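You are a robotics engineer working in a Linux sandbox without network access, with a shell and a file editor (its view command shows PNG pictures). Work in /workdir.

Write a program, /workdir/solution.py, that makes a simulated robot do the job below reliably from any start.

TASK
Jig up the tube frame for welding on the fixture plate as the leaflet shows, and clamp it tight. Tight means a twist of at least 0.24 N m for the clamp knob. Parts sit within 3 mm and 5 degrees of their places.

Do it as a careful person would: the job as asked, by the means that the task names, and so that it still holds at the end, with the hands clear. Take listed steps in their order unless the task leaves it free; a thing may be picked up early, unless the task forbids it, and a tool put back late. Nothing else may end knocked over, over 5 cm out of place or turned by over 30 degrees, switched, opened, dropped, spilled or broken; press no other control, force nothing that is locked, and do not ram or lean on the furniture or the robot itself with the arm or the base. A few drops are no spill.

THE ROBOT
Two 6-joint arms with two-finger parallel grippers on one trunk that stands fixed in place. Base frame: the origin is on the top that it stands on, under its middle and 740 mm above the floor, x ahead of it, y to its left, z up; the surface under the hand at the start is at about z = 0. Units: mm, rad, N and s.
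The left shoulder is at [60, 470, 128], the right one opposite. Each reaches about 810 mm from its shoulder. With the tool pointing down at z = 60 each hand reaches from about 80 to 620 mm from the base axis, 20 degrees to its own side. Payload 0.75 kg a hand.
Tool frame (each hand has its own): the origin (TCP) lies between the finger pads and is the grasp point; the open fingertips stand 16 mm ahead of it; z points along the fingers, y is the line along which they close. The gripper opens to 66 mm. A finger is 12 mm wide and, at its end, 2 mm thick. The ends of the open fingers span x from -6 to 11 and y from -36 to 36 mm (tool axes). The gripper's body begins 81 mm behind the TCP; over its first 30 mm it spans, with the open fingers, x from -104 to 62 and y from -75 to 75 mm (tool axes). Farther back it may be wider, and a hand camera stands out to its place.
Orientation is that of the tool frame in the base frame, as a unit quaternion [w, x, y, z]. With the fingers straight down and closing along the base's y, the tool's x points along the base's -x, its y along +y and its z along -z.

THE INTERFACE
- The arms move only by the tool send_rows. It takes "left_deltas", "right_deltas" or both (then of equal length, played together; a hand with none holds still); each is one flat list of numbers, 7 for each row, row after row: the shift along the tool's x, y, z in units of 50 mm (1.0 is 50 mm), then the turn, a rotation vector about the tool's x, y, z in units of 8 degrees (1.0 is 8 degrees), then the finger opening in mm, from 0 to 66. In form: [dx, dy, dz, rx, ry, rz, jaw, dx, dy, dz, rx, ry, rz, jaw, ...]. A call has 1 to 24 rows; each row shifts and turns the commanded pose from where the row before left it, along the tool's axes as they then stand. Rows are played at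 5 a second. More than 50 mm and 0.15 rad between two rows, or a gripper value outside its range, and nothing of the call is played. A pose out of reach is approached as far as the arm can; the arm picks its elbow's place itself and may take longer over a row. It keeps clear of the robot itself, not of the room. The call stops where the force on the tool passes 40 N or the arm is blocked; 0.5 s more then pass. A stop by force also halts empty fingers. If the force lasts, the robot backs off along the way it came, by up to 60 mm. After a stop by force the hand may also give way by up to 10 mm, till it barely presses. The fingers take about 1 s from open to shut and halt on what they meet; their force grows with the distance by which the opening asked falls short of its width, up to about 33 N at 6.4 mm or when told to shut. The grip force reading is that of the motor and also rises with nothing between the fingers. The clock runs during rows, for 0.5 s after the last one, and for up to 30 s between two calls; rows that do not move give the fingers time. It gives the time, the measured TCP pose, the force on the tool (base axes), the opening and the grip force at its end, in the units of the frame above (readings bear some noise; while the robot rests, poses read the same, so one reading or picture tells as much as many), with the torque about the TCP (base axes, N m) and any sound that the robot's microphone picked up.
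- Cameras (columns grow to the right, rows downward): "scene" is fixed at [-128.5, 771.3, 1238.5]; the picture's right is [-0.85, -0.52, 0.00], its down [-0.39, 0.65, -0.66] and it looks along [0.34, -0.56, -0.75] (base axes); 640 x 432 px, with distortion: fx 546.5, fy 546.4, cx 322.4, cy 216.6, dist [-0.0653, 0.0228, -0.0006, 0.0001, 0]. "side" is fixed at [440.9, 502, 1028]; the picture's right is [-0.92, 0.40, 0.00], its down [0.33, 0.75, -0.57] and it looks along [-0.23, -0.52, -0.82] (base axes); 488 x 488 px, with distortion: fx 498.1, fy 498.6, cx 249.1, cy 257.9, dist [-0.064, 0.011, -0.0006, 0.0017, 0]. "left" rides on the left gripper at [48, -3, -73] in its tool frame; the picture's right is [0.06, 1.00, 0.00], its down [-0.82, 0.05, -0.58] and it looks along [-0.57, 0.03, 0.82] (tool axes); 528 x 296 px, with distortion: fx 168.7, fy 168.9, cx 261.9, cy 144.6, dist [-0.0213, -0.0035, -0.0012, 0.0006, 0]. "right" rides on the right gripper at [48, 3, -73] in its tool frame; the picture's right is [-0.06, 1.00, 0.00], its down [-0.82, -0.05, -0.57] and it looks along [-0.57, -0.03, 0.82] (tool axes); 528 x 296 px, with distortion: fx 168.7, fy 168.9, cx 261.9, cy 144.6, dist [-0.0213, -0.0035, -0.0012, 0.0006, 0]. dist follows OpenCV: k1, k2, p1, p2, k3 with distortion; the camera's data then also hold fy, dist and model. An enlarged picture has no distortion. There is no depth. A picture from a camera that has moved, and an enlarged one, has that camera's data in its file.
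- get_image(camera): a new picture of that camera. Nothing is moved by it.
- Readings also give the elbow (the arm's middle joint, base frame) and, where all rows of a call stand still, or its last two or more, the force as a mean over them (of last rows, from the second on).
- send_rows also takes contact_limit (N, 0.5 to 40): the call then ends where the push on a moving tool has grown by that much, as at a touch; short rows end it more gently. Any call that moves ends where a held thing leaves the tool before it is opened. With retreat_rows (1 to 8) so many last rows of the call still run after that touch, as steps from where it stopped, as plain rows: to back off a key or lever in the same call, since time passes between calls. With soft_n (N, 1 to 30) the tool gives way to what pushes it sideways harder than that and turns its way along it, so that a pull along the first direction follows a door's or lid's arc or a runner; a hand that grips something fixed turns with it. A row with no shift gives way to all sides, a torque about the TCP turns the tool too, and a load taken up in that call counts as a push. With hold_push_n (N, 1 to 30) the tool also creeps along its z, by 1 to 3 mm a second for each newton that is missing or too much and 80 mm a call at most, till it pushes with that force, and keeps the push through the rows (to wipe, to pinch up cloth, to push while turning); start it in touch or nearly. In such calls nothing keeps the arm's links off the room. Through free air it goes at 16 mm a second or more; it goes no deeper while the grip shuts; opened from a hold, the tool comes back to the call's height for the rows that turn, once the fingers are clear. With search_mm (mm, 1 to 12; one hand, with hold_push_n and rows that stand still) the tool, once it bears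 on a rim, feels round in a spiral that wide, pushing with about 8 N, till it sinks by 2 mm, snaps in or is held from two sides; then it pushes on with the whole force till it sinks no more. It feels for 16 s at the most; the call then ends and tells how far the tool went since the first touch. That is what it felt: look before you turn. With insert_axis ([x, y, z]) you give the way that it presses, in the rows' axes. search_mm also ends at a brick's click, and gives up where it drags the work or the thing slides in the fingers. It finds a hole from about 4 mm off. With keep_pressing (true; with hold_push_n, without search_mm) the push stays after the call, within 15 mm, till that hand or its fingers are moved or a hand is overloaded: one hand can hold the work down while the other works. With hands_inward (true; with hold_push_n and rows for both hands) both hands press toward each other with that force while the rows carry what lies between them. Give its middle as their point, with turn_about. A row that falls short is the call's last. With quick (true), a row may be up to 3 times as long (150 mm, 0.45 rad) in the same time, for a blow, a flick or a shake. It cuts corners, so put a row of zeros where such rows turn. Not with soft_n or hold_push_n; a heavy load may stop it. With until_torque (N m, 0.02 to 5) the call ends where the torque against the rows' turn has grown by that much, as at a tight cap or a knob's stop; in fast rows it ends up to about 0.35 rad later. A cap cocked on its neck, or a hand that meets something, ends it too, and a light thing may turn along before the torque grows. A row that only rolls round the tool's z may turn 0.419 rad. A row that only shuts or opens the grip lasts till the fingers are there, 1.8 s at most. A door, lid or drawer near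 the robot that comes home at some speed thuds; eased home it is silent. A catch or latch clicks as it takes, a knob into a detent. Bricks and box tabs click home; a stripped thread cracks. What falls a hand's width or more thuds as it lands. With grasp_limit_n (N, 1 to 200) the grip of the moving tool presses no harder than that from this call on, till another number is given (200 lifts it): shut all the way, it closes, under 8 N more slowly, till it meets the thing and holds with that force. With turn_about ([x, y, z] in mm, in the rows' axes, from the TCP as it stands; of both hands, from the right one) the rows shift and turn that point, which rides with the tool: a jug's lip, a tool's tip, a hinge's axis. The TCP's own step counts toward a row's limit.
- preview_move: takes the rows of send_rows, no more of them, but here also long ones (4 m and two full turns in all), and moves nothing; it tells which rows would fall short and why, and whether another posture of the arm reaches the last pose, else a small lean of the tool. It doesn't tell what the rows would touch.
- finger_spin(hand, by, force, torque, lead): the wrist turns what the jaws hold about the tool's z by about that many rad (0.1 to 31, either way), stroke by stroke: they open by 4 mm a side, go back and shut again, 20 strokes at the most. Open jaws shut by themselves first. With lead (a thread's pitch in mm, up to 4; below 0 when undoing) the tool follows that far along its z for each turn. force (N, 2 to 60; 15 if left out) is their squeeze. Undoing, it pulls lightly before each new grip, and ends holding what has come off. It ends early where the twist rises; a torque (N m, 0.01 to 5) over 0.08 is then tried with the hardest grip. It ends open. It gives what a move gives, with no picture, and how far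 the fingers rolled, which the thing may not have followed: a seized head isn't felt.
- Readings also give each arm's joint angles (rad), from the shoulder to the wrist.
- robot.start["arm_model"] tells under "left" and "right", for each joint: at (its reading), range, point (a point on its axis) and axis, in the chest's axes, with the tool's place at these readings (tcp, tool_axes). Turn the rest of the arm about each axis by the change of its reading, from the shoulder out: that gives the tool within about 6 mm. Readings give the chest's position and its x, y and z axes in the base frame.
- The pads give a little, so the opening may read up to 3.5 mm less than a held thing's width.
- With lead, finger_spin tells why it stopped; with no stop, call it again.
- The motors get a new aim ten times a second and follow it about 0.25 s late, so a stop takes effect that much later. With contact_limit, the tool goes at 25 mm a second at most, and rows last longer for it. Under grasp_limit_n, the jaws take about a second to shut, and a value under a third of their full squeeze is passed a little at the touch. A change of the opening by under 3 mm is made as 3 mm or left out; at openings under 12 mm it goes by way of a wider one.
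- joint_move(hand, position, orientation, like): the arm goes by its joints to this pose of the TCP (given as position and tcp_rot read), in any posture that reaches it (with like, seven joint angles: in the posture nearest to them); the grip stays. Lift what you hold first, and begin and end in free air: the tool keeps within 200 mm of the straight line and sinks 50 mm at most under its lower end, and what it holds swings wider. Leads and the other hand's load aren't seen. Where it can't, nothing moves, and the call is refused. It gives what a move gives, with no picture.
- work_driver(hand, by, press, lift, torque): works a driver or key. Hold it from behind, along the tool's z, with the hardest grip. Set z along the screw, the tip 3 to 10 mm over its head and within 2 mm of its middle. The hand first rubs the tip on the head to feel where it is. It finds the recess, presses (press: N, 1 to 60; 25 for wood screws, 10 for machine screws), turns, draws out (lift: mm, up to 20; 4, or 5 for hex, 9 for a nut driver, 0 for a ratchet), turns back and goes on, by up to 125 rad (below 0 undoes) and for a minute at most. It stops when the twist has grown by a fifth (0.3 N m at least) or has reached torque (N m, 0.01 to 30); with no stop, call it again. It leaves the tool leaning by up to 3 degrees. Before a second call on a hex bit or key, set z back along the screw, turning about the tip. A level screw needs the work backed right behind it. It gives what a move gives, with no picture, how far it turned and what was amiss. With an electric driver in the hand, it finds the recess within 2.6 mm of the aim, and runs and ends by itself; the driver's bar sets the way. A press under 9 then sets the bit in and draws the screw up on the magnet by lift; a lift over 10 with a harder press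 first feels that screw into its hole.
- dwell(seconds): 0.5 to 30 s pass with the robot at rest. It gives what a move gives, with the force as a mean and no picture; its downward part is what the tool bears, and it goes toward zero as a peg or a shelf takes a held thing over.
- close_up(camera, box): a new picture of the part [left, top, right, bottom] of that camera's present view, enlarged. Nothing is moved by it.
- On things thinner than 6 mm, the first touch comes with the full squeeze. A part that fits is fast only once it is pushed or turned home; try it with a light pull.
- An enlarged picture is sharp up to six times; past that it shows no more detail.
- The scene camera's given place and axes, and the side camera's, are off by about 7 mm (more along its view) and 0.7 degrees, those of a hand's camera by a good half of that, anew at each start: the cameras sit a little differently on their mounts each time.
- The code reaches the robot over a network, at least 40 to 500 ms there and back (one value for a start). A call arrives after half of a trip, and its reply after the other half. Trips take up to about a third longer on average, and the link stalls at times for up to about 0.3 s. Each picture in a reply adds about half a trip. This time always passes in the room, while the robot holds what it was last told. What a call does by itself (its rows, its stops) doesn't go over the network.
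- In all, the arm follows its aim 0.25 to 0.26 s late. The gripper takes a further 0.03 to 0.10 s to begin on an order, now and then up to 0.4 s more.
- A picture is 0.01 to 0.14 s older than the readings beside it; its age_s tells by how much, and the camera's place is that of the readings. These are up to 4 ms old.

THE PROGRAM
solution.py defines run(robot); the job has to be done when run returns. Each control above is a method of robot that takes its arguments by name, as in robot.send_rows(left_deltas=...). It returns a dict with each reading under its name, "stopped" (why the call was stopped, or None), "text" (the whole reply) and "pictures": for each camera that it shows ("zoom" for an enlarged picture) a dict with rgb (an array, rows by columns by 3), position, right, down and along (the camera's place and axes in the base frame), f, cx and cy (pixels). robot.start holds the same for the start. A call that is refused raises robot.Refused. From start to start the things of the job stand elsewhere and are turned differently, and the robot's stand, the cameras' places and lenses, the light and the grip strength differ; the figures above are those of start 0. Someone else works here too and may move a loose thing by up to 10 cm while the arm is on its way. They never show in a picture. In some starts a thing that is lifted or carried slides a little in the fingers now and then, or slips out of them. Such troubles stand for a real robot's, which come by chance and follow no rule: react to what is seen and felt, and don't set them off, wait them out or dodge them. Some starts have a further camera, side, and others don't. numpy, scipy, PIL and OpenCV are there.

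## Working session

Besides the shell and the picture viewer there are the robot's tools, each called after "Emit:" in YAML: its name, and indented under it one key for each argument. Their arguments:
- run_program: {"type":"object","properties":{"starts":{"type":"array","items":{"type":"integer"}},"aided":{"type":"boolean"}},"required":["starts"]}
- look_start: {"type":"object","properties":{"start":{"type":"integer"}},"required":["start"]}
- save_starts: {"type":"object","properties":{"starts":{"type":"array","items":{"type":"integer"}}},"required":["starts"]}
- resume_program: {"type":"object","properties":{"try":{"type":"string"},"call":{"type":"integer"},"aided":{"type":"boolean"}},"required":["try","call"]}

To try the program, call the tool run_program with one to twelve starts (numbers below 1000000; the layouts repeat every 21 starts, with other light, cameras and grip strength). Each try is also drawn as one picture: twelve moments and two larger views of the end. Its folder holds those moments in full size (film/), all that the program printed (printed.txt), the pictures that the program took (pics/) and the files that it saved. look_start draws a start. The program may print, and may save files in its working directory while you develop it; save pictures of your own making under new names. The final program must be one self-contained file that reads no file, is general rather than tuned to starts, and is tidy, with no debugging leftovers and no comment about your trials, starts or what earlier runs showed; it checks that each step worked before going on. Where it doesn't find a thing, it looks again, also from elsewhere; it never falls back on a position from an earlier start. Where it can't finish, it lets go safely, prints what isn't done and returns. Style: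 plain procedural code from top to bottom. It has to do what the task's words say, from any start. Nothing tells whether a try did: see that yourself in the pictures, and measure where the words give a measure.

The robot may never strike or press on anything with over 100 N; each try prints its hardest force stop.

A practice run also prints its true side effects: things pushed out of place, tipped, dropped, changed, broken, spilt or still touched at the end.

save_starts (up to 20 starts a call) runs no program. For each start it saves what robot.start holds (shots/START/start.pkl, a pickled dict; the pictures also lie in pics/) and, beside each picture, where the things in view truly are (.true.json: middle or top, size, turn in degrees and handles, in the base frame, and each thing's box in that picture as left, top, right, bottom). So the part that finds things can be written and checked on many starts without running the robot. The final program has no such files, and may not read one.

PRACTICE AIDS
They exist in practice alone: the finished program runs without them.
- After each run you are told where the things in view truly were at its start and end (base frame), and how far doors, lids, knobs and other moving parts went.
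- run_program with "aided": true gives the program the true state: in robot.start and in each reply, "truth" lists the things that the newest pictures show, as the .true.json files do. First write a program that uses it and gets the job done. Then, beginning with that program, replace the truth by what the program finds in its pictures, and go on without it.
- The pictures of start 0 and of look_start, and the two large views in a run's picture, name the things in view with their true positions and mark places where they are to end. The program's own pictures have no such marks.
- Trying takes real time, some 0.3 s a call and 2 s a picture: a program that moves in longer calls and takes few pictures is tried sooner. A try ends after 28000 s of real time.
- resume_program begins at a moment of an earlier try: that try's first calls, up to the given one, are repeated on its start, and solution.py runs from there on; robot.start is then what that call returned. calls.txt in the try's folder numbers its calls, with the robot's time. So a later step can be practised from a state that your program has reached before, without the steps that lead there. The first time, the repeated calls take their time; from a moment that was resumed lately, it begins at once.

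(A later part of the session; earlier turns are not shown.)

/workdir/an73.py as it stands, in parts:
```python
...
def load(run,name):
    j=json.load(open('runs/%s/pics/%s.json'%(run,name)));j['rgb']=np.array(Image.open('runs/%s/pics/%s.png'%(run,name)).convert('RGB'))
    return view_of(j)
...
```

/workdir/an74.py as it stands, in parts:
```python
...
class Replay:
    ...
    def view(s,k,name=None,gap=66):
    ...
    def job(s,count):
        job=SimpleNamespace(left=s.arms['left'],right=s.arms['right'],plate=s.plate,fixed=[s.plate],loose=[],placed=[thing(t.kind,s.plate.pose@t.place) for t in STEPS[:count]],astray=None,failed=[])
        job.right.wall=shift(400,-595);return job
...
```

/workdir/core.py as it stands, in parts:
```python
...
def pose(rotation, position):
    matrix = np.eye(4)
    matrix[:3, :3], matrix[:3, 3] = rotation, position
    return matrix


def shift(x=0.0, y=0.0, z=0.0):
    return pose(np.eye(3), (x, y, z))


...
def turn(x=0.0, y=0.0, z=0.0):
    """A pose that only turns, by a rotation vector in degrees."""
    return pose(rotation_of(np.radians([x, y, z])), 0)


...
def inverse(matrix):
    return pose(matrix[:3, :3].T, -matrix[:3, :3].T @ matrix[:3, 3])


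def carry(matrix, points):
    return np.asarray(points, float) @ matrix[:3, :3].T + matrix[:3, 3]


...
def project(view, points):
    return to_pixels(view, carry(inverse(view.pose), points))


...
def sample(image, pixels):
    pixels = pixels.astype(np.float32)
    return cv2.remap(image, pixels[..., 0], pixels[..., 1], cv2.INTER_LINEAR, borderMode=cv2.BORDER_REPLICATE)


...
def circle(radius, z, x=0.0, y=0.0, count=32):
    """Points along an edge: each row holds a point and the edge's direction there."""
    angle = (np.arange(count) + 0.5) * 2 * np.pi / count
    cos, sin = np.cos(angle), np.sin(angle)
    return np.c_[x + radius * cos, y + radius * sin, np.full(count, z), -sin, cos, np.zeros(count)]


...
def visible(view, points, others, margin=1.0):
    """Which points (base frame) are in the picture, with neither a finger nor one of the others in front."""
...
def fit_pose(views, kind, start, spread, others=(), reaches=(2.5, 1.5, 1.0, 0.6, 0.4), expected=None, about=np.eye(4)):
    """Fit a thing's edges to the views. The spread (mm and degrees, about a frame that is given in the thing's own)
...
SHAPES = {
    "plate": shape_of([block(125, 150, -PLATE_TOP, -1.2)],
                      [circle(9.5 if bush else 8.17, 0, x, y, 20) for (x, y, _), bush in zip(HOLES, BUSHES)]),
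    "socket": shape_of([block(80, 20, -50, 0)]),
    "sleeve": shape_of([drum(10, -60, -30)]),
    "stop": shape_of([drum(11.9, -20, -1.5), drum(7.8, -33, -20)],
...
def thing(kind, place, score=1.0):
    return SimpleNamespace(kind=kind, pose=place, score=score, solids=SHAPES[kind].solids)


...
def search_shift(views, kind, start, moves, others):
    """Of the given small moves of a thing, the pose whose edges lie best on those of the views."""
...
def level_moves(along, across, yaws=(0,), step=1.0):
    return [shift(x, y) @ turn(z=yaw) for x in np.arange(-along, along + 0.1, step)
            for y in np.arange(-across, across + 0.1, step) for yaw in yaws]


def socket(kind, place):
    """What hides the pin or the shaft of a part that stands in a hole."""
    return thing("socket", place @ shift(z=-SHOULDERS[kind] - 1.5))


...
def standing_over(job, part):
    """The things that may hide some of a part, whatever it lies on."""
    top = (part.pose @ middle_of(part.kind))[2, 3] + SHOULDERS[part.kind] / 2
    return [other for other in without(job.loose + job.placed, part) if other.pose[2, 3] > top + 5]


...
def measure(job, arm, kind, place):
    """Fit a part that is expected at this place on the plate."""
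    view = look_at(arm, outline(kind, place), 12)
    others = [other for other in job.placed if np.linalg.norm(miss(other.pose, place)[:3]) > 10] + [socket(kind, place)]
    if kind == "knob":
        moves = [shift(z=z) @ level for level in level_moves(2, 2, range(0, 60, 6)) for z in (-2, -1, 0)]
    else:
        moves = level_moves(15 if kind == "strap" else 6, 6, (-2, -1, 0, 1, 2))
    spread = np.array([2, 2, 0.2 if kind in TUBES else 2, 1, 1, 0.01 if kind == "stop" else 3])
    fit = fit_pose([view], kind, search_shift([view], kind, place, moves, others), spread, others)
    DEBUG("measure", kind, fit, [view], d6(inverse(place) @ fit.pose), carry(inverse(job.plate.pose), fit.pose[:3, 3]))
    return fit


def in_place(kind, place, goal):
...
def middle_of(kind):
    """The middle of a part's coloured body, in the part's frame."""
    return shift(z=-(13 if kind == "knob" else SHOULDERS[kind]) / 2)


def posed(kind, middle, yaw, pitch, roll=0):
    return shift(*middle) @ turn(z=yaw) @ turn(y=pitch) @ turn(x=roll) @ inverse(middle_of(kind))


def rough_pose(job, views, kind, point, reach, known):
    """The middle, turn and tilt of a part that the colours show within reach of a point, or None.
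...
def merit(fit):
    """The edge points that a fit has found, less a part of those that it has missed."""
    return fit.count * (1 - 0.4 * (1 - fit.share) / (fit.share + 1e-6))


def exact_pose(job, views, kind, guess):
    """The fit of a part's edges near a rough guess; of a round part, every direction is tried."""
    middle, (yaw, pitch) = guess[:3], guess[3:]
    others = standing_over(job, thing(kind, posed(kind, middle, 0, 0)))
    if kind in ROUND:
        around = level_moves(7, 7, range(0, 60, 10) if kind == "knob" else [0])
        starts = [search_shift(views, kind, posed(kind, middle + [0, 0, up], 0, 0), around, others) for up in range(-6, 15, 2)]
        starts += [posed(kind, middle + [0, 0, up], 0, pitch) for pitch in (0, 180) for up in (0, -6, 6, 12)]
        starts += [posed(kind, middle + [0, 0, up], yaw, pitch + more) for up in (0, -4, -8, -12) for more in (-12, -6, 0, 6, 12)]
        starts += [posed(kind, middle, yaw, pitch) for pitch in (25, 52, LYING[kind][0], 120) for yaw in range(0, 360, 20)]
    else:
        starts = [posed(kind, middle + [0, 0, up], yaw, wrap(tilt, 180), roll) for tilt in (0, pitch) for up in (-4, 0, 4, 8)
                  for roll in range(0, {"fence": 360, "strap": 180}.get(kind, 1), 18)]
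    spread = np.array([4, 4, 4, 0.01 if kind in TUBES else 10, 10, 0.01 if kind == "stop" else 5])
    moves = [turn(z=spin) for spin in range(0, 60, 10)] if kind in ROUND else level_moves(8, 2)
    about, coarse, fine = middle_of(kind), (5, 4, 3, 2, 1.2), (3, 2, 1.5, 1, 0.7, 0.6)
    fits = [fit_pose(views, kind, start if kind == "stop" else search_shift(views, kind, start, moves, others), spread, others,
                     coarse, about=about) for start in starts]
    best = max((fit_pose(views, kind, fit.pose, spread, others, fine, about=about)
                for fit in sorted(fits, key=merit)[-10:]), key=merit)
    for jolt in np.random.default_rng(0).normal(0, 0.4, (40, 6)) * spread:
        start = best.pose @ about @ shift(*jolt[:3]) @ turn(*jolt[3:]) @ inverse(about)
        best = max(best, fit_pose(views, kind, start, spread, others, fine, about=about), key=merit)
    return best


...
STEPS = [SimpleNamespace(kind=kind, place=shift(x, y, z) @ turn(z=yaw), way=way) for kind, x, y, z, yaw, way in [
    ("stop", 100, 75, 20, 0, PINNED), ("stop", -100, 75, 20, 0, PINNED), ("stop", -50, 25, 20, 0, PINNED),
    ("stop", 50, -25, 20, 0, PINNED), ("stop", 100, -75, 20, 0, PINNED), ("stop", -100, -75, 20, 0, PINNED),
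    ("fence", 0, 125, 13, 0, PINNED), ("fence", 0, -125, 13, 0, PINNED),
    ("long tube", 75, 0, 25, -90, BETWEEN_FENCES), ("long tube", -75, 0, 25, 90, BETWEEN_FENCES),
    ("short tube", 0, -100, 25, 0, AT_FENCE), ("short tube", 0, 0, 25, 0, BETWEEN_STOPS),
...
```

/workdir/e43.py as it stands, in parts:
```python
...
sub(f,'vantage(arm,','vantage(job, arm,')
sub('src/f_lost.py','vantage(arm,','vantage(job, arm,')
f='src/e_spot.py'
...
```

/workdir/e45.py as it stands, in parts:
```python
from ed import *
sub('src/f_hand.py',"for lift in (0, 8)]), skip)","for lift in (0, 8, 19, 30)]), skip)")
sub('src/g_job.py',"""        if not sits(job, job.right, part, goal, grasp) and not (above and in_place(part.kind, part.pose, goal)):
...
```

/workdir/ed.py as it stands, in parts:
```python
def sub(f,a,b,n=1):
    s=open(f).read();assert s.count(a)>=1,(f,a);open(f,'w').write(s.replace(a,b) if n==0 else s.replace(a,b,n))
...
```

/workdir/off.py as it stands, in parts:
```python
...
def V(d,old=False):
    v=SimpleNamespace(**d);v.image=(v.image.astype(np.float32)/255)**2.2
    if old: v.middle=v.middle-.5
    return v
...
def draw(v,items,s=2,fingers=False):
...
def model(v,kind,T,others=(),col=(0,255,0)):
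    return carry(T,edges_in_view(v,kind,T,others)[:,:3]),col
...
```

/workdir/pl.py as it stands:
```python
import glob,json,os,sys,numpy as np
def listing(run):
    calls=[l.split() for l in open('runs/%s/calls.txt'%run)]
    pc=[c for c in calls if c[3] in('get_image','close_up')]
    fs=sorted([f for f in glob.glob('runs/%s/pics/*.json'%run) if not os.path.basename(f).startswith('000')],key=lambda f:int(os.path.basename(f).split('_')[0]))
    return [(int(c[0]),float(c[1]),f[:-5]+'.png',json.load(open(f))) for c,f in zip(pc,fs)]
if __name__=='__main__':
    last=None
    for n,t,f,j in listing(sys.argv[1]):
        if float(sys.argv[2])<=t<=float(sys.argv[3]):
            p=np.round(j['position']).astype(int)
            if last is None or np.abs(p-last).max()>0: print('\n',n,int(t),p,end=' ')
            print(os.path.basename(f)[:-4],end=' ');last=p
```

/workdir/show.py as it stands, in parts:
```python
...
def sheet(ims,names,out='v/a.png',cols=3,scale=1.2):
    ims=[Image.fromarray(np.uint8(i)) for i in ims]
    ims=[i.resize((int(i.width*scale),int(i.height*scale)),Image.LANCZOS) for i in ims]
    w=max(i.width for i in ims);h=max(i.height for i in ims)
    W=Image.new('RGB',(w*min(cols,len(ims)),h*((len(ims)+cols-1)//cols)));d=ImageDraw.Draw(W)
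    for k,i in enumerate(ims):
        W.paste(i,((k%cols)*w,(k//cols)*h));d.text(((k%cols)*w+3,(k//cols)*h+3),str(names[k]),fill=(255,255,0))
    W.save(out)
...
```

```bash
cd /workdir && cat src/*.py > core.py && cat > an83.py <<'EOF'
from an74 import *
import time
R=Replay('065_start64');job=R.job(7)
job.loose=[thing('knob',shift(260,-533,88)),thing('knob',shift(340,-522,88))]
views=[R.view(k,'right') for k in (406,408,410)]
t=time.time()
g=rough_pose(job,views,'fence',np.array([296,-490,32.]),90,job.placed+job.loose);print(g)
fit=exact_pose(job,views,'fence',g);print(fit.share,fit.count,merit(fit),(fit.pose@middle_of('fence')).round(2),time.time()-t)
pickle.dump((views,fit.pose),open('v/f64.pkl','wb'))
ab=middle_of('fence')
for r in (0,180):
    st=fit.pose@ab@turn(x=r)@inverse(ab)
    f=fit_pose(views,'fence',st,np.array([4,4,4,10,10,5.]),[],(3,2,1.5,1,.7,.6),about=ab);print(r,f.share,f.count,merit(f),(f.pose@ab)[:3,2:].T.round(2))
EOF
python3 an83.py
```

```text
[ 297.8  -487.69   24.39   10.49   -8.54]
0.5383693045563549 449 295.0002860484665 [[   0.99   -0.01   -0.12  295.21]
 [   0.12    0.16    0.98 -487.09]
 [   0.01   -0.99    0.16   32.31]
 [   0.      0.      0.      1.  ]] 46.92255783081055
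0 0.5371702637889688 448 293.6002874316078 [[  -0.12    0.98    0.16]
 [ 295.2  -487.09   32.3 ]]
180 0.5444887118193891 410 272.8002519790494 [[   0.12   -0.98   -0.16]
 [ 295.12 -487.09   32.34]]
```

```bash
cd /workdir && cat > an84.py <<'EOF'
from an74 import *
views,P=pickle.load(open('v/f64.pkl','rb'))
ab=middle_of('fence');Q=P@ab@turn(x=180)@inverse(ab)
best=None
for roll in (-18,-9,0,9,18):
  for dy in (-3,0,3):
    f=fit_pose(views,'fence',shift(0,dy)@Q@ab@turn(x=roll)@inverse(ab),np.array([4,4,4,10,10,5.]),[],(3,2,1.5,1,.7,.6),about=ab)
    print(roll,dy,round(f.share,2),f.count,round(merit(f)),(f.pose@ab)[:3,2:].T.round(2).ravel())
    if best is None or merit(f)>merit(best): best=f
sheet([draw(v,[model(v,'fence',T)]) for T in (P,best.pose) for v in views],['']*6,cols=3,scale=.4)
EOF
python3 an84.py; cat show.py
```

```text
-18 -3 0.5 412 245 [   0.12   -0.98    0.18  295.86 -490.64   32.29]
-18 0 0.34 304 72 [   0.12   -0.98    0.14  296.08 -487.27   33.81]
-18 3 0.26 230 -31 [   0.12   -0.99    0.12  296.86 -484.66   32.97]
-9 -3 0.5 410 245 [   0.12   -0.99   -0.1   296.09 -490.05   34.57]
-9 0 0.49 391 226 [   0.12   -0.98   -0.13  295.15 -486.71   32.94]
-9 3 0.36 322 88 [   0.11   -0.99    0.    297.12 -485.38   32.28]
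0 -3 0.44 351 171 [   0.12   -0.99   -0.11  296.1  -490.16   34.89]
0 0 0.54 410 273 [   0.12   -0.98   -0.16  295.12 -487.09   32.34]
0 3 0.29 215 0 [   0.11   -0.98   -0.18  295.57 -483.29   32.84]
9 -3 0.35 284 70 [   0.11   -0.92   -0.38  296.42 -489.03   31.1 ]
9 0 0.39 319 119 [   0.12   -0.96   -0.25  295.04 -487.58   29.81]
9 3 0.46 375 197 [   0.11   -0.93   -0.36  295.44 -484.13   31.06]
18 -3 0.32 260 36 [   0.11   -0.91   -0.41  295.73 -489.51   31.81]
18 0 0.37 306 100 [   0.1    -0.88   -0.47  295.68 -485.45   29.7 ]
18 3 0.46 376 198 [   0.11   -0.93   -0.35  295.54 -484.32   32.06]
import pickle,sys,numpy as np
from PIL import Image, ImageDraw
def sheet(ims,names,out='v/a.png',cols=3,scale=1.2):
    ims=[Image.fromarray(np.uint8(i)) for i in ims]
    ims=[i.resize((int(i.width*scale),int(i.height*scale)),Image.LANCZOS) for i in ims]
    w=max(i.width for i in ims);h=max(i.height for i in ims)
    W=Image.new('RGB',(w*min(cols,len(ims)),h*((len(ims)+cols-1)//cols)));d=ImageDraw.Draw(W)
    for k,i in enumerate(ims):
        W.paste(i,((k%cols)*w,(k//cols)*h));d.text(((k%cols)*w+3,(k//cols)*h+3),str(names[k]),fill=(255,255,0))
    W.save(out)
if __name__=='__main__':
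    L=pickle.load(open(f'runs/{sys.argv[1]}/log.pkl','rb'))['log']
    idx=eval('np.r_['+sys.argv[2]+']')
    sheet([L[i]['image'] for i in idx],[f"{i} {L[i]['name']}" for i in idx],cols=int(sys.argv[3]) if len(sys.argv)>3 else 3,scale=float(sys.argv[4]) if len(sys.argv)>4 else 1.2)
```

View /workdir/v/a.png

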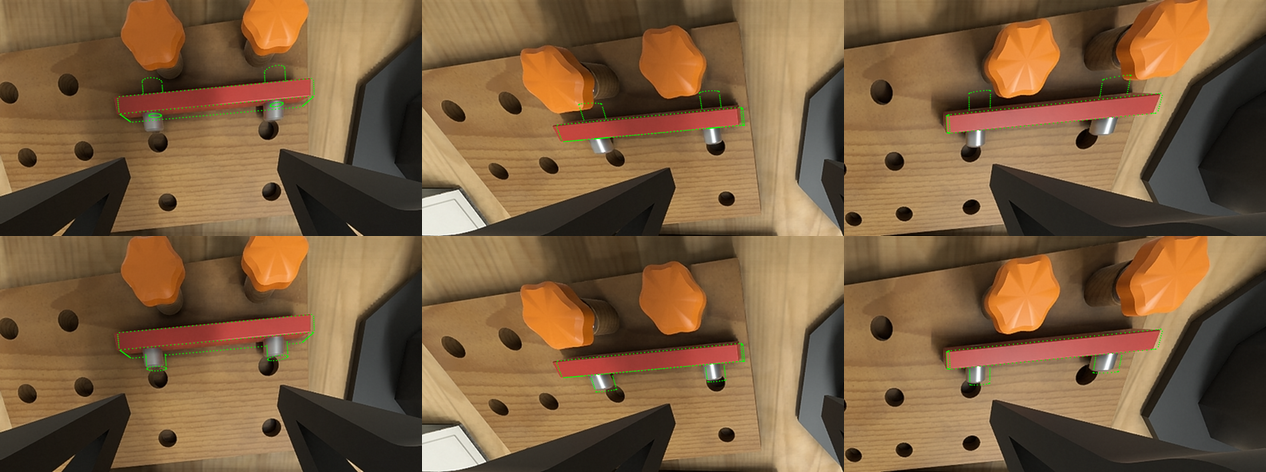

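```bash
cd /workdir && cat > e46.py <<'EOF'
from ed import *
sub('src/f_lost.py','''def exact_pose(job, views, kind, guess):
    """The fit of a part's edges near a rough guess; of a round part, every direction is tried."""
    middle, (yaw, pitch) = guess[:3], guess[3:]
    others = standing_over(job, thing(kind, posed(kind, middle, 0, 0)))
''','''def pins_show(views, place, others):
    """How clearly steel shows where a fence in this pose has its pins; below zero where it is missing there.
    Steel has more blue in it than the paint, the wood or the plate on either side."""
    points = np.concatenate([circle(6.8, z, x, count=16)[:, :3] for x in (-50, 50) for z in (-26.5, -22)])
    body, total = SimpleNamespace(pose=place, solids=SHAPES["fence"].solids[:1]), 0
    for view in views:
        pin, *beside = sample(view.image[..., 2], project(view, np.array([carry(place @ shift(x), points) for x in (0, -17, 17)])))
        bluer = np.clip(3 * np.log((pin + 0.002) / (np.max(beside, axis=0) + 0.002)), 0, 1)
        total += (bluer - 0.35) @ visible(view, carry(place, points), [body, *others])
    return total


def exact_pose(job, views, kind, guess):
    """The fit of a part's edges near a rough guess; of a round part, every direction is tried."""
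    middle, (yaw, pitch) = guess[:3], guess[3:]
    others = standing_over(job, thing(kind, posed(kind, middle, 0, 0)))

    def worth(fit):
        return merit(fit) + (2 * pins_show(views, fit.pose, others) if kind == "fence" else 0)

''')
sub('src/f_lost.py',"for fit in sorted(fits, key=merit)[-10:]), key=merit)","for fit in sorted(fits, key=worth)[-10:]), key=worth)")
sub('src/f_lost.py',"fine, about=about), key=merit)\n    return best","fine, about=about), key=worth)\n    return best")
sub('src/f_hand.py','''    fit = fit_pose([view], kind, search_shift([view], kind, place, moves, others), spread, others)
''','''    fit = fit_pose([view], kind, search_shift([view], kind, place, moves, others), spread, others)
    on_its_back = fit.pose @ middle_of(kind) @ turn(x=180) @ inverse(middle_of(kind))
    if kind == "fence" and pins_show([view], on_its_back, others) > 0:
        fit.pose = on_its_back
''')
EOF
python3 e46.py && cat src/*.py > core.py && sed -n 1,60p exp_head.py && cat exp6.py && cat > an85.py <<'EOF'
from an74 import *
ab=middle_of('fence');F=ab@turn(x=180)@inverse(ab)
views,P=pickle.load(open('v/f64.pkl','rb'))
print('side',pins_show(views,P,[]),pins_show(views,P@F,[]))
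R=Replay('065_start64');job=R.job(7)
for k,step in((384,6),(457,7)):
    v=R.view(k,'right',44);place=R.plate.pose@STEPS[step].place;others=[socket('fence',place)]
    fit=fit_pose([v],'fence',search_shift([v],'fence',place,level_moves(6,6,(-2,-1,0,1,2)),others),np.array([2,2,2,1,1,3.]),others)
    print(k,fit.share,pins_show([v],fit.pose@F,others))
EOF
python3 an85.py
```

```text
def calibrate(arm):
    move(arm,hand_pose([220,-215,280]));v=look(arm);P=spot_plate(v)
    plate=thing('plate',shift(*P[:2,3],PLATE_TOP)@turn(z=heading(P)))
    sight_plate(arm,plate,v,P,doubt=3)
    for d,yaw,pitch,roll in (((-45,0,120),0,0,0),((0,0,60),0,25,0),((0,-70,60),90,-15,0),((80,-70,60),90,20,0),((-60,80,60),-90,20,0),((-60,-60,60),0,-25,-20),((20,80,60),0,0,20)):
        move(arm,hand_pose(plate.pose[:3,3]+d,yaw,pitch,roll),rest=2)
        sight_plate(arm,plate,look(arm,[100,10,428,194]),plate.pose,doubt=12)
    x,y,z,yaw=arm.calibration[STAND];plate.pose=inverse(nudge([x,y,0,0,0,yaw]))@plate.pose;arm.calibration[STAND]=[0,0,z,0]
    return plate
def outline(t): return carry(t.pose,SHAPES[t.kind].edges[:,:3])
def experiment(robot):
    sc=view_of(robot.start['pictures']['scene']);u=project(sc,[(640,-170,0)])[0]
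    keep('leaflet',view_of(robot.close_up(camera='scene',box=[int(u[0]-60),int(u[1]-30),int(u[0]+60),int(u[1]+51)])['pictures']['zoom']))
    finish(new_job(robot))
side -55.920437 8.718097
384 0.8730964467005076 -5.832229
457 0.7608695652173914 38.430717
```

```bash
cd /workdir && cat build.sh; sed -n 1,70p dev_common.py; ls runs | cut -d_ -f1 | uniq -c | tr '\n' ' '; nproc; ls -la runs/064_start1061 | head -20
```

```text
#!/bin/bash
cat src/*.py dev_common.py $1 > solution.py
cat src/*.py > core.py
python3 -c "import ast;ast.parse(open('solution.py').read())"


import pickle, time
np.set_printoptions(suppress=True, linewidth=200, precision=2)
LOG = []; CALLS = []; TAG = ['']
def d6(T): return six_of(T)*[1,1,1,57.3,57.3,57.3]
KIND={'round stop':'stop','fence bar':'fence','clamp strap':'strap','clamp knob':'knob','long tube':'long tube','short tube':'short tube'}
def truth_things(T):
    T=T['things'] if isinstance(T,dict) else T
    return [thing(KIND[t['name']],shift(*t['centre'][:2],t['foot_top_z'][1])@turn(z=t['yaw']+(90 if t['name']=='fence bar' else 0))) for t in T if t['name'] in KIND]
def keep(name, view, **k):
    d = dict(vars(view)); d['image'] = np.round(view.image**(1/2.2)*255).astype(np.uint8); d.update(k); d['name'] = name; d['call']=len(CALLS)
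    LOG.append(d)
_play, _look = play, look
def play(arm, aims, jaw=None, **o):
    try: r = _play(arm, aims, jaw, **o)
    except Trouble as t:
        DEBUG('TROUBLE', arm.name, str(t)[:90], where(arm)[:3, 3], arm.gap, 'rows %d' % len(aims), np.array(arm.robot.last.get(arm.name+'_force',[0])), np.array(arm.robot.last.get(arm.name+'_moment',[0]))*10, arm.robot.said[arm.robot.said.find("out of reach")-60:][:330] if "out of reach" in arm.robot.said else "".replace('\n',' ')); raise
    CALLS.append(dict(tag=TAG[0], arm=arm.name, aim=aims[-1], n=len(aims), angles=arm.angles, true=where(arm), o=o, lag=arm.lag.copy(), r={k: v for k, v in r.items() if k not in ('pictures', 'truth')}))
    return r
def look(arm, box=None):
    v = _look(arm, box); keep(TAG[0], v, arm=arm.name, tool=where(arm), truth=arm.robot.last.get('truth'), n=arm.robot.n); return v
EXTRA = {}
class Counting:
    def __init__(s, robot): s.r = robot; s.n = 0; s.start = robot.start; s.Refused = robot.Refused
    def __getattr__(s, name):
        def call(**k):
            s.n += 1
            s.last = getattr(s.r, name)(**k)
            if name=='send_rows': s.said = s.last['text']
            return s.last
        return call
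def save_state(job, step):
    robot = job.right.robot
    for a in (job.left, job.right): a.robot = None
    for p in job.placed: p.number=[s is p.step for s in STEPS].index(True)
    pickle.dump((job, robot.n), open('state_%02d.pkl' % step, 'wb'))
    for a in (job.left, job.right): a.robot = robot
    EXTRA.update(plate=job.plate.pose, right=job.right.calibration, left=job.left.calibration)
    DEBUG('STATE', str(step), 'call %d' % robot.n)
def upgrade(job):
    job.doubtful=getattr(job,'doubtful',[])
    for t in job.loose+job.placed+[job.plate]: t.solids=SHAPES[t.kind].solids
    if not hasattr(job,'fixed'):
        job.fixed=[job.plate]+rack_under(job.loose);job.astray=None;job.shaken=False;job.ready=True
        for k,p in enumerate(job.placed): p.number=k;p.tight=True
    for p in job.placed: p.step=STEPS[p.number]
    if len(job.fixed)==2: job.fixed+=[thing('sleeve',p.pose) for p in job.loose if p.kind=='knob' and upright(p.pose)]
    if not hasattr(job,'failed'):
        job.failed=[];job.trying=None;job.left.wall=shift(y=-700);job.right.wall=shift(400,job.right.wall)@turn(z=heading(job.plate.pose))
def load_state(robot, run, step):
    job, robot.n = pickle.load(open('/workdir/runs/%s/state_%02d.pkl' % (run, step), 'rb'))
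    for a in (job.left, job.right): a.robot = robot
    upgrade(job)
    EXTRA.update(plate=job.plate.pose, right=job.right.calibration, left=job.left.calibration)
    return job
_put=put_in_place;SAVED=set();UNTIL=[99]
def put_in_place(job,step):
    k=[s is step for s in STEPS].index(True);TAG[0]=step.kind
    if k>=UNTIL[0]: print('until');raise Halt
    if k not in SAVED:
        SAVED.add(k);save_state(job,k)
        if k==0 and len(job.loose)!=17: print(len(job.loose),'found')
    _put(job,step)
def run(robot):
    try:
        experiment(Counting(robot))
    except Halt: pass
    except Exception as e:
        import traceback; print('CRASH', traceback.format_exc()[-120:] if isinstance(e, Trouble) else traceback.format_exc()[-400:])
      1 002       1 003       1 004       2 005       3 006       2 007       1 008       1 009       6 010       1 011       1 012       1 013       1 014       1 015       1 016       1 017       6 018       1 019       6 020       3 021       4 022       8 023       1 024       1 025       4 026       1 027       4 028       1 029       1 030       1 031       1 032       1 033       1 034       1 035       6 036       8 037       1 038       6 039       1 040       1 041       1 042       1 043       1 044       1 045       1 046       1 047       1 048       1 049      12 050       1 051       1 052       1 053       7 054       1 055       1 056      12 057      12 058      10 064      12 065 2
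total 211772
drwxr-xr-x   4 agent agent      4096 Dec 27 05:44 .
drwxr-xr-x 174 agent agent      4096 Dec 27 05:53 ..
-rw-r--r--   1 agent agent     20036 Jan  1  1970 calls.txt
drwxr-xr-x   2 agent agent      4096 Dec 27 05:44 film
-rw-r--r--   1 agent agent   1586055 Jan  1  1970 film.png
-rw-r--r--   1 agent agent 127932289 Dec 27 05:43 log.pkl
-rw-r--r--   1 agent agent     27695 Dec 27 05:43 notes.txt
drwxr-xr-x   2 agent agent     20480 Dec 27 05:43 pics
-rw-r--r--   1 agent agent       407 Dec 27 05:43 printed.txt
-rw-r--r--   1 agent agent    105015 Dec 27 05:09 solution.py
-rw-r--r--   1 agent agent   3784110 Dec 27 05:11 state_00.pkl
-rw-r--r--   1 agent agent   3784557 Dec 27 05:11 state_01.pkl
-rw-r--r--   1 agent agent   3784759 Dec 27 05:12 state_02.pkl
-rw-r--r--   1 agent agent   3784960 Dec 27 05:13 state_03.pkl
-rw-r--r--   1 agent agent   3785161 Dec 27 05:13 state_04.pkl
-rw-r--r--   1 agent agent   3785362 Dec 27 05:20 state_05.pkl
-rw-r--r--   1 agent agent   3785564 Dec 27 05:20 state_06.pkl
-rw-r--r--   1 agent agent   3785765 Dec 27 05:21 state_07.pkl
-rw-r--r--   1 agent agent   3785966 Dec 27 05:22 state_08.pkl
```

```bash
cd /workdir && sed -n 70,110p dev_common.py; grep -H "pin fence" runs/*/notes.txt | cut -c1-150 | head -40; cat > an86.py <<'EOF'
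from off import *
import glob
ab=middle_of('fence');F=ab@turn(x=180)@inverse(ab)
runs=sorted(glob.glob('runs/064_*')+glob.glob('runs/057_*')+glob.glob('runs/050_*'))[int(sys.argv[1])::2]
for r in runs:
    try: D=pickle.load(open(r+'/log.pkl','rb'))
    except Exception as e: continue
    out=[]
    for d in D['log']:
        if d['name'].startswith('measure') and d.get('fits') and d['fits'][-1][0]=='fence':
            v=V(d);T=d['fits'][-1][1];out.append(round(float(pins_show([v],T@F,[socket('fence',T)])),1))
    print(r[5:],out,flush=True)
EOF
(timeout 200 python3 an86.py 0 > /tmp/a0.txt 2>&1 & timeout 200 python3 an86.py 1 > /tmp/a1.txt 2>&1; wait); cat /tmp/a0.txt /tmp/a1.txt | tr '\n' ';'
```

```text
        import traceback; print('CRASH', traceback.format_exc()[-120:] if isinstance(e, Trouble) else traceback.format_exc()[-400:])
    finally:
        pickle.dump({'log': LOG, 'extra': robot.start, 'calls': CALLS, 'more': EXTRA}, open('log.pkl', 'wb'))
VERB = {'examine','grasp','grip','trim','lower','wiggle','seated','sits'}
NOTES = []
def DEBUG(tag, kind, *a):
    s = ''
    for x in a:
        if isinstance(x, SimpleNamespace): s += ' sh%.2f n%d' % (x.share, x.count); LOG[-1].setdefault('fits', []).append((kind, x.pose))
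        elif isinstance(x, list): s += ' #%d' % (len(LOG) - 1)
        elif isinstance(x, np.ndarray): s += ' [' + ' '.join('%.1f' % e for e in x) + ']'
        else: s += ' %.1f' % x if isinstance(x, float) else ' %s' % x
    NOTES.append('%d %s %s%s' % (len(CALLS), tag, kind, s))
    open('notes.txt', 'a').write(NOTES[-1] + '\n')

class Halt(BaseException): pass
TR=[50]
def ON_TROUBLE(job, trouble):
    if not isinstance(trouble,Trouble):
        import traceback; print('CRASH', traceback.format_exc()[-600:])
    DEBUG('FAIL', TAG[0], str(trouble)[:80], 'call %d' % job.right.robot.n)
    if job.ready: save_state(job, TR[0]);TR[0]+=1
    r = job.right.robot.close_up(camera='scene', box=[200, 70, 540, 300]); v = view_of(r['pictures']['zoom']); keep('scene', v, truth=r.get('truth'))

DROP={'on':None,'rng':np.random.default_rng(1)}
_play2=play
def play(arm, aims, jaw=None, **o):
    if DROP['on'] and arm.held and len(aims)>=7 and np.linalg.norm(aims[-1][:2,3]-aims[0][:2,3])>70 and DROP['on'](arm):
        i=int(DROP['rng'].integers(2,min(8,len(aims)-3)));rows=[]
        for k,aim in enumerate(aims[:i+2][:24]):
            step=six_of(inverse(arm.aim)@aim);arm.aim=aim
            rows+=[*(step[:3]/50),*(np.degrees(step[3:])/8),0 if k<min(i,22) else arm.gap+12]
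        take_reading(arm,arm.robot.send_rows(**{arm.name+'_deltas':[float(v) for v in rows]}))
        DEBUG('DROPPED',arm.held.kind,held_pose(arm)[:3,3])
        return _play2(arm,[arm.aim]*2,0)
    return _play2(arm,aims,jaw,**o)
_on=ON_TROUBLE;SAME={}
def ON_TROUBLE(job, trouble):
    _on(job,trouble);k=len(job.placed);SAME[k]=SAME.get(k,0)+1
    if SAME[k]>=6: print('stuck');raise Halt
runs/034_start8/notes.txt:13 pin fence sh1.00 n286 #7 [269.5 -192.5 41.4] [-0.0 -53.7 -19.2] 49.4
runs/034_start8/notes.txt:18 pin fence sh0.96 n381 #12 [268.3 -193.3 41.2] [-0.0 -54.3 -17.5] 49.4
runs/034_start8/notes.txt:23 pin fence sh0.95 n378 #17 [268.1 -193.5 41.3] [0.0 -54.2 -17.7] 49.4
runs/034_start8/notes.txt:28 pin fence sh0.96 n378 #22 [268.6 -193.0 40.9] [-0.0 -54.2 -17.6] 49.4
runs/034_start8/notes.txt:33 pin fence sh0.47 n251 #27 [267.8 -193.9 41.0] [0.2 15.4 54.9] 49.3
runs/034_start8/notes.txt:46 pin fence sh0.92 n360 #34 [268.4 -187.4 43.5] [0.0 -57.0 -0.9] 52.7
runs/034_start8/notes.txt:51 pin fence sh0.90 n352 #39 [268.2 -187.5 43.7] [-0.0 -57.0 -0.9] 52.7
runs/034_start8/notes.txt:56 pin fence sh0.92 n360 #44 [268.2 -187.5 43.4] [0.1 -57.0 -0.7] 52.7
runs/034_start8/notes.txt:61 pin fence sh0.83 n327 #49 [268.4 -187.3 43.5] [0.2 -57.0 -0.6] 52.7
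runs/034_start8/notes.txt:66 pin fence sh0.89 n350 #54 [268.2 -187.6 43.4] [0.0 -57.0 -0.9] 52.7
runs/034_start8/notes.txt:71 pin fence sh0.90 n354 #59 [268.3 -187.5 43.4] [0.0 -57.0 -0.9] 52.7
runs/034_start8/notes.txt:76 pin fence sh0.92 n360 #64 [268.1 -187.7 43.8] [0.1 -57.0 -1.1] 52.7
runs/034_start8/notes.txt:81 pin fence sh0.91 n357 #69 [268.3 -187.4 43.3] [-0.0 -57.0 -0.5] 52.7
runs/034_start8/notes.txt:86 pin fence sh0.88 n344 #74 [268.1 -187.7 43.6] [0.0 -57.0 -1.0] 52.7
runs/034_start8/notes.txt:91 pin fence sh0.91 n356 #79 [268.2 -187.5 43.6] [-0.1 -57.0 -1.0] 52.7
runs/034_start8/notes.txt:96 pin fence sh0.91 n356 #84 [268.2 -187.5 43.4] [0.1 -57.0 -1.0] 52.7
runs/034_start8/notes.txt:101 pin fence sh0.92 n360 #89 [268.3 -187.7 43.9] [0.0 -57.0 -1.1] 52.7
runs/034_start8/notes.txt:106 pin fence sh0.86 n338 #94 [268.1 -187.8 43.5] [0.1 -57.0 -0.8] 52.7
runs/034_start8/notes.txt:111 pin fence sh0.88 n346 #99 [268.2 -187.7 43.4] [0.0 -57.0 -0.9] 52.7
runs/034_start8/notes.txt:116 pin fence sh0.91 n358 #104 [268.2 -187.6 43.8] [0.0 -57.0 -1.0] 52.7
runs/034_start8/notes.txt:121 pin fence sh0.92 n359 #109 [268.3 -187.5 43.7] [0.1 -57.0 -0.9] 52.7
runs/034_start8/notes.txt:126 pin fence sh0.91 n357 #114 [268.2 -187.5 43.7] [0.1 -57.0 -0.9] 52.7
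runs/034_start8/notes.txt:131 pin fence sh0.87 n339 #119 [268.2 -187.7 43.3] [0.0 -57.0 -1.1] 52.7
runs/034_start8/notes.txt:136 pin fence sh0.92 n361 #124 [268.2 -187.5 43.6] [0.0 -57.0 -1.0] 52.7
runs/034_start8/notes.txt:141 pin fence sh0.91 n355 #129 [268.1 -187.7 43.3] [0.1 -57.0 -0.9] 52.7
runs/034_start8/notes.txt:146 pin fence sh0.91 n358 #134 [268.2 -187.6 43.6] [0.0 -57.0 -0.8] 52.7
runs/034_start8/notes.txt:151 pin fence sh0.86 n338 #139 [268.2 -187.7 43.3] [0.0 -57.0 -0.9] 52.7
runs/037_start17/notes.txt:148 pin fence sh0.74 n397 #78 [276.2 -457.6 25.1] [-0.2 -7.7 56.5] 3.8
runs/038_start19/notes.txt:12 pin fence sh0.70 n379 #7 [252.3 -371.5 19.1] [0.9 -5.4 56.7] -1.5
runs/038_start19/notes.txt:17 pin fence sh0.78 n419 #12 [252.8 -371.2 18.6] [0.6 -6.6 56.6] -1.3
runs/038_start19/notes.txt:22 pin fence sh0.74 n397 #17 [253.1 -368.7 21.6] [-0.4 13.9 55.3] -0.9
runs/038_start19/notes.txt:27 pin fence sh0.81 n436 #22 [252.8 -371.2 18.7] [0.5 -6.1 56.7] -1.3
runs/038_start19/notes.txt:32 pin fence sh0.74 n400 #27 [252.6 -368.5 24.0] [-0.6 23.1 52.1] -1.0
runs/040_start8/notes.txt:4 pin fence sh0.52 n274 #3 [268.1 -193.5 41.0] [-0.0 14.8 55.0] 49.4
runs/040_start8/notes.txt:15 pin fence sh0.65 n253 #10 [268.1 -188.8 43.5] [0.2 -57.0 0.8] 44.9
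runs/040_start8/notes.txt:31 pin fence sh0.93 n364 #18 [268.6 -189.3 43.5] [0.0 -57.0 -0.9] 45.5
runs/040_start8/notes.txt:48 pin fence sh0.89 n349 #26 [268.7 -189.1 43.2] [0.0 -57.0 -0.8] 41.6
runs/040_start8/notes.txt:63 pin fence sh0.90 n371 #34 [272.4 -190.7 44.3] [0.0 -57.0 -1.6] 66.2
runs/040_start8/notes.txt:78 pin fence sh0.81 n326 #42 [272.3 -189.0 43.7] [0.1 -57.0 -1.2] 66.1
runs/045_start8/notes.txt:4 pin fence sh0.72 n567 #3 [271.8 -193.1 44.6] [0.1 -44.0 -36.2] 49.3
050_start14 [];050_start20 [];050_start26 [];050_start28 [];050_start30 [];050_start32 [];057_start33 [];057_start35 [];057_start38 [];057_start41 [];057_start43 [];057_start46 [];064_start1013 [];064_start1031 [];064_start1052 [];064_start1062 [];064_start1078 [];050_start15 [];050_start24 [];050_start27 [];050_start29 [];050_start31 [];050_start8 [];057_start34 [];057_start37 [];057_start39 [];057_start42 [];057_start44 [];057_start49 [];064_start1014 [];064_start1051 [];064_start1061 [];064_start1077 [];064_start60 [];
```

```bash
cd /workdir && cat > an86.py <<'EOF'
from off import *
import glob,re,os
ab=middle_of('fence');F=ab@turn(x=180)@inverse(ab)
runs=sorted(glob.glob('runs/064_*')+glob.glob('runs/057_*')+glob.glob('runs/050_*'))[int(sys.argv[1])::2]
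for r in runs:
    try: D=pickle.load(open(r+'/log.pkl','rb'))
    except Exception as e: continue
    out=[]
    for m in re.finditer(r'measure fence .*?#(\d+)',open(r+'/notes.txt').read()):
        d=D['log'][int(m[1])]
        v=V(d);T=d['fits'][-1][1];out.append(round(float(pins_show([v],T@F,[socket('fence',T)])),1))
    print(r[5:],out,flush=True)
EOF
(timeout 200 python3 an86.py 0 > /tmp/a0.txt 2>&1 & timeout 200 python3 an86.py 1 > /tmp/a1.txt 2>&1; wait); cat /tmp/a0.txt /tmp/a1.txt | tr '\n' ';'; echo; grep -H "pin fence" runs/*/notes.txt | grep -v "^runs/034\|^runs/040\|^runs/038" | cut -c6-150
```

```text
050_start14 [-5.4, -8.9];050_start20 [-3.4, -7.1];050_start26 [-7.0, -6.8];050_start28 [-6.1, -8.7];050_start30 [-4.5, -7.0];050_start32 [-5.0, -7.3];057_start33 [-6.8, -7.3];057_start35 [-4.9, -7.4];057_start38 [-4.6, -5.7];057_start41 [-5.6, -8.4];057_start43 [-5.8, -6.6];057_start46 [-5.1, -7.0];064_start1013 [-5.5, -8.5];064_start1031 [-6.7, -8.2];064_start1052 [-7.2, -6.8];064_start1062 [-6.2, -7.7];064_start1078 [-8.0, -8.9];050_start15 [-5.2, -9.7];050_start24 [-4.5, -8.7];050_start27 [-8.1, -8.4];050_start29 [-7.7];050_start31 [-7.0, -5.0];050_start8 [-6.6, -9.2];057_start34 [-5.5, -8.2];057_start37 [-4.3, -6.5];057_start39 [-4.7, -7.3];057_start42 [-5.6, -6.9];057_start44 [-5.6, -7.8];057_start49 [-3.9, -14.5];064_start1014 [-6.1, -7.0];064_start1051 [-5.7, -13.4];064_start1061 [-4.8, -7.6];064_start1077 [-7.6, -7.3];064_start60 [-6.0, -8.7];
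037_start17/notes.txt:148 pin fence sh0.74 n397 #78 [276.2 -457.6 25.1] [-0.2 -7.7 56.5] 3.8
045_start8/notes.txt:4 pin fence sh0.72 n567 #3 [271.8 -193.1 44.6] [0.1 -44.0 -36.2] 49.3
045_start8/notes.txt:15 pin fence sh0.66 n545 #10 [283.6 -201.8 36.8] [-1.6 1.8 -57.0] 44.0
046_start8/notes.txt:5 pin fence sh0.64 n524 #3 [283.7 -202.0 36.8] [-1.5 1.9 -56.9] 44.2
048_start12/notes.txt:235 pin fence sh0.76 n580 #128 [282.6 -446.7 41.2] [0.4 -1.4 57.0] 2.3
048_start12/notes.txt:267 pin fence sh0.77 n578 #148 [281.3 -386.9 41.3] [0.1 -1.3 57.0] 1.9
049_start7/notes.txt:215 pin fence sh0.56 n509 #116 [284.4 -497.4 20.6] [-1.6 56.9 -2.8] 5.5
049_start7/notes.txt:244 pin fence sh0.68 n574 #128 [348.3 -181.6 43.5] [-0.1 -57.0 0.1] -26.8
050_start15/notes.txt:136 pin fence sh0.71 n553 #71 [246.1 -406.5 29.2] [-0.1 -6.7 56.6] -2.7
064_start1051/notes.txt:151 pin fence sh0.74 n575 #77 [283.1 -405.1 26.9] [0.1 -6.3 56.7] 8.3
064_start1062/notes.txt:169 pin fence sh0.70 n538 #86 [273.9 -451.2 26.6] [0.5 0.6 57.0] 1.0
064_start1077/notes.txt:158 pin fence sh0.83 n608 #78 [305.2 -482.2 26.0] [-0.2 1.9 57.0] 1.1
```

```bash
cd /workdir && python3 - <<'EOF'
from ed import *
sub('src/f_hand.py','pins_show([view], on_its_back, others) > 0:','pins_show([view], on_its_back, others) > 4:')
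EOF
cat src/*.py > core.py; cat > an87.py <<'EOF'
from off import *
import glob,re,os
ab=middle_of('fence')
for r in '034_start8 037_start17 038_start19 040_start8 045_start8 046_start8 048_start12 049_start7 050_start15 064_start1051 064_start1062 064_start1077'.split():
    r='runs/'+r
    try: D=pickle.load(open(r+'/log.pkl','rb'))
    except Exception as e: continue
    for m in list(re.finditer(r'pin fence sh(\S+) .*?#(\d+) (.*)',open(r+'/notes.txt').read()))[:5]:
        i=int(m[2]);T=D['log'][i]['fits'][-1][1];views=[V(d) for d in D['log'][i-2:i+1] if d['name']!='scene' and abs(d['focal'][0]-168)>15]
        print(r[5:],m[1],m[3],len(views),[round(float(pins_show(views,T@ab@turn(x=a)@inverse(ab),[]))) for a in (0,90,180,270)],flush=True)
EOF
python3 an87.py; python3 final.py
```

```text
034_start8 1.00 [269.5 -192.5 41.4] [-0.0 -53.7 -19.2] 49.4 3 [76, 0, -53, -39]
034_start8 0.96 [268.3 -193.3 41.2] [-0.0 -54.3 -17.5] 49.4 3 [67, 0, -56, -41]
034_start8 0.95 [268.1 -193.5 41.3] [0.0 -54.2 -17.7] 49.4 3 [63, 0, -56, -42]
034_start8 0.96 [268.6 -193.0 40.9] [-0.0 -54.2 -17.6] 49.4 3 [70, 0, -56, -41]
034_start8 0.47 [267.8 -193.9 41.0] [0.2 15.4 54.9] 49.3 3 [-5, -62, 32, 25]
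037_start17 0.74 [276.2 -457.6 25.1] [-0.2 -7.7 56.5] 3.8 3 [0, -53, -27, -62]
038_start19 0.70 [252.3 -371.5 19.1] [0.9 -5.4 56.7] -1.5 3 [-1, -42, -12, -54]
038_start19 0.78 [252.8 -371.2 18.6] [0.6 -6.6 56.6] -1.3 3 [0, -49, -10, -56]
038_start19 0.74 [253.1 -368.7 21.6] [-0.4 13.9 55.3] -0.9 3 [0, -67, -19, -61]
038_start19 0.81 [252.8 -371.2 18.7] [0.5 -6.1 56.7] -1.3 3 [0, -56, -13, -57]
038_start19 0.74 [252.6 -368.5 24.0] [-0.6 23.1 52.1] -1.0 3 [-1, -66, -31, -53]
040_start8 0.52 [268.1 -193.5 41.0] [-0.0 14.8 55.0] 49.4 3 [-4, -62, 30, 27]
040_start8 0.65 [268.1 -188.8 43.5] [0.2 -57.0 0.8] 44.9 3 [71, 0, -45, -32]
040_start8 0.93 [268.6 -189.3 43.5] [0.0 -57.0 -0.9] 45.5 3 [74, 0, -48, -38]
040_start8 0.89 [268.7 -189.1 43.2] [0.0 -57.0 -0.8] 41.6 3 [72, 0, -43, -41]
040_start8 0.90 [272.4 -190.7 44.3] [0.0 -57.0 -1.6] 66.2 3 [67, 0, -67, -39]
045_start8 0.72 [271.8 -193.1 44.6] [0.1 -44.0 -36.2] 49.3 3 [89, 5, -39, -62]
045_start8 0.66 [283.6 -201.8 36.8] [-1.6 1.8 -57.0] 44.0 3 [102, -51, 0, -60]
046_start8 0.64 [283.7 -202.0 36.8] [-1.5 1.9 -56.9] 44.2 3 [100, -53, 0, -56]
048_start12 0.76 [282.6 -446.7 41.2] [0.4 -1.4 57.0] 2.3 3 [0, -61, -13, -66]
048_start12 0.77 [281.3 -386.9 41.3] [0.1 -1.3 57.0] 1.9 3 [0, -59, -8, -65]
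049_start7 0.56 [284.4 -497.4 20.6] [-1.6 56.9 -2.8] 5.5 3 [10, -23, -40, 0]
049_start7 0.68 [348.3 -181.6 43.5] [-0.1 -57.0 0.1] -26.8 3 [52, 0, -37, -46]
050_start15 0.71 [246.1 -406.5 29.2] [-0.1 -6.7 56.6] -2.7 3 [0, -56, -18, -64]
064_start1051 0.74 [283.1 -405.1 26.9] [0.1 -6.3 56.7] 8.3 3 [0, -57, -16, -62]
064_start1062 0.70 [273.9 -451.2 26.6] [0.5 0.6 57.0] 1.0 3 [0, -63, -11, -59]
064_start1077 0.83 [305.2 -482.2 26.0] [-0.2 1.9 57.0] 1.1 3 [0, -58, -23, -60]
unused ['run'] twice set()
1982 lines; longer than 130: [1633]
```

```bash
cd /workdir && python3 - <<'EOF'
from ed import *
sub('src/f_lost.py','''        pin, *beside = sample(view.image[..., 2], project(view, np.array([carry(place @ shift(x), points) for x in (0, -17, 17)])))
''','''        pixels = project(view, np.array([carry(place @ shift(x), points) for x in (0, -17, 17)]))
        pin, *beside = sample(view.image[..., 2], pixels)
''')
EOF
python3 final.py; sed -n 404,416p runs/065_start64/calls.txt
```

```text
unused ['run'] twice set()
1983 lines; longer than 130: []
404 749.1 s send_rows
405 750.8 s send_rows
406 752.4 s send_rows
407 754.0 s send_rows
408 754.9 s send_rows
409 756.0 s send_rows
410 757.4 s send_rows
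411 758.9 s send_rows
412 759.0 s close_up
413 759.2 s close_up
414 760.2 s joint_move
415 763.2 s send_rows
416 763.3 s get_image
```

Emit:
run_program:
  starts: [64]

```text
start 64: the program ran to its end; ended at 1010 s after 674 calls; force stops 0; side effects: none; picture: runs/067_start64/film.png
truly, at the start (base frame, mm): round stop middle [407.0, -391.0, 23.0], turned -82.0 degrees; round stop middle [415.0, -448.0, 23.0], turned -82.0 degrees; round stop middle [423.0, -504.0, 23.0], turned -82.0 degrees; round stop middle [462.0, -384.0, 23.0], turned -82.0 degrees; round stop middle [469.0, -440.0, 23.0], turned -82.0 degrees; round stop middle [477.0, -497.0, 23.0], turned -82.0 degrees; fence bar middle [288.0, -408.0, 20.0], turned -82.0 degrees; fence bar middle [296.0, -464.0, 20.0], turned -82.0 degrees; long tube middle [303.0, 2.0, 13.0], turned 0.0 degrees; long tube middle [290.0, 56.0, 13.0], turned -3.0 degrees; short tube middle [150.0, 113.0, 13.0], turned 2.0 degrees; short tube middle [432.0, 149.0, 13.0], turned -21.0 degrees; short tube middle [233.0, 188.0, 13.0], turned -12.0 degrees; clamp strap middle [465.0, -31.0, 5.0], turned -83.0 degrees; clamp strap middle [491.0, -219.0, 5.0], turned -86.0 degrees; clamp knob middle [260.0, -533.0, 41.0], turned -82.0 degrees
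truly, at the end (base frame, mm): round stop middle [400.0, -125.0, 35.0], turned -169.0 degrees; round stop middle [200.0, -125.0, 35.0], turned -81.0 degrees; round stop middle [401.0, -275.0, 35.0], turned -79.0 degrees; round stop middle [350.0, -225.0, 35.0], turned -80.0 degrees; round stop middle [250.0, -175.0, 35.0], turned -81.0 degrees; round stop middle [200.0, -275.0, 35.0], turned -81.0 degrees; fence bar middle [300.0, -75.0, 32.0], turned -90.0 degrees; fence bar middle [300.0, -325.0, 32.0], turned -90.0 degrees; long tube middle [376.0, -200.0, 45.0], turned -90.0 degrees; long tube middle [225.0, -199.0, 45.0], turned -89.0 degrees; short tube middle [302.0, -99.0, 45.0], turned 0.0 degrees; short tube middle [301.0, -301.0, 45.0], turned 0.0 degrees; short tube middle [302.0, -200.0, 45.0], turned 0.0 degrees; clamp strap middle [301.0, -125.0, 62.0], turned 0.0 degrees; clamp strap middle [300.0, -275.0, 62.0], turned 180.0 degrees; clamp knob middle [300.0, -275.0, 60.0], turned -105.0 degrees
Mishap: the stop cannot be measured in the fingers.
The frame is jigged up and clamped.
```

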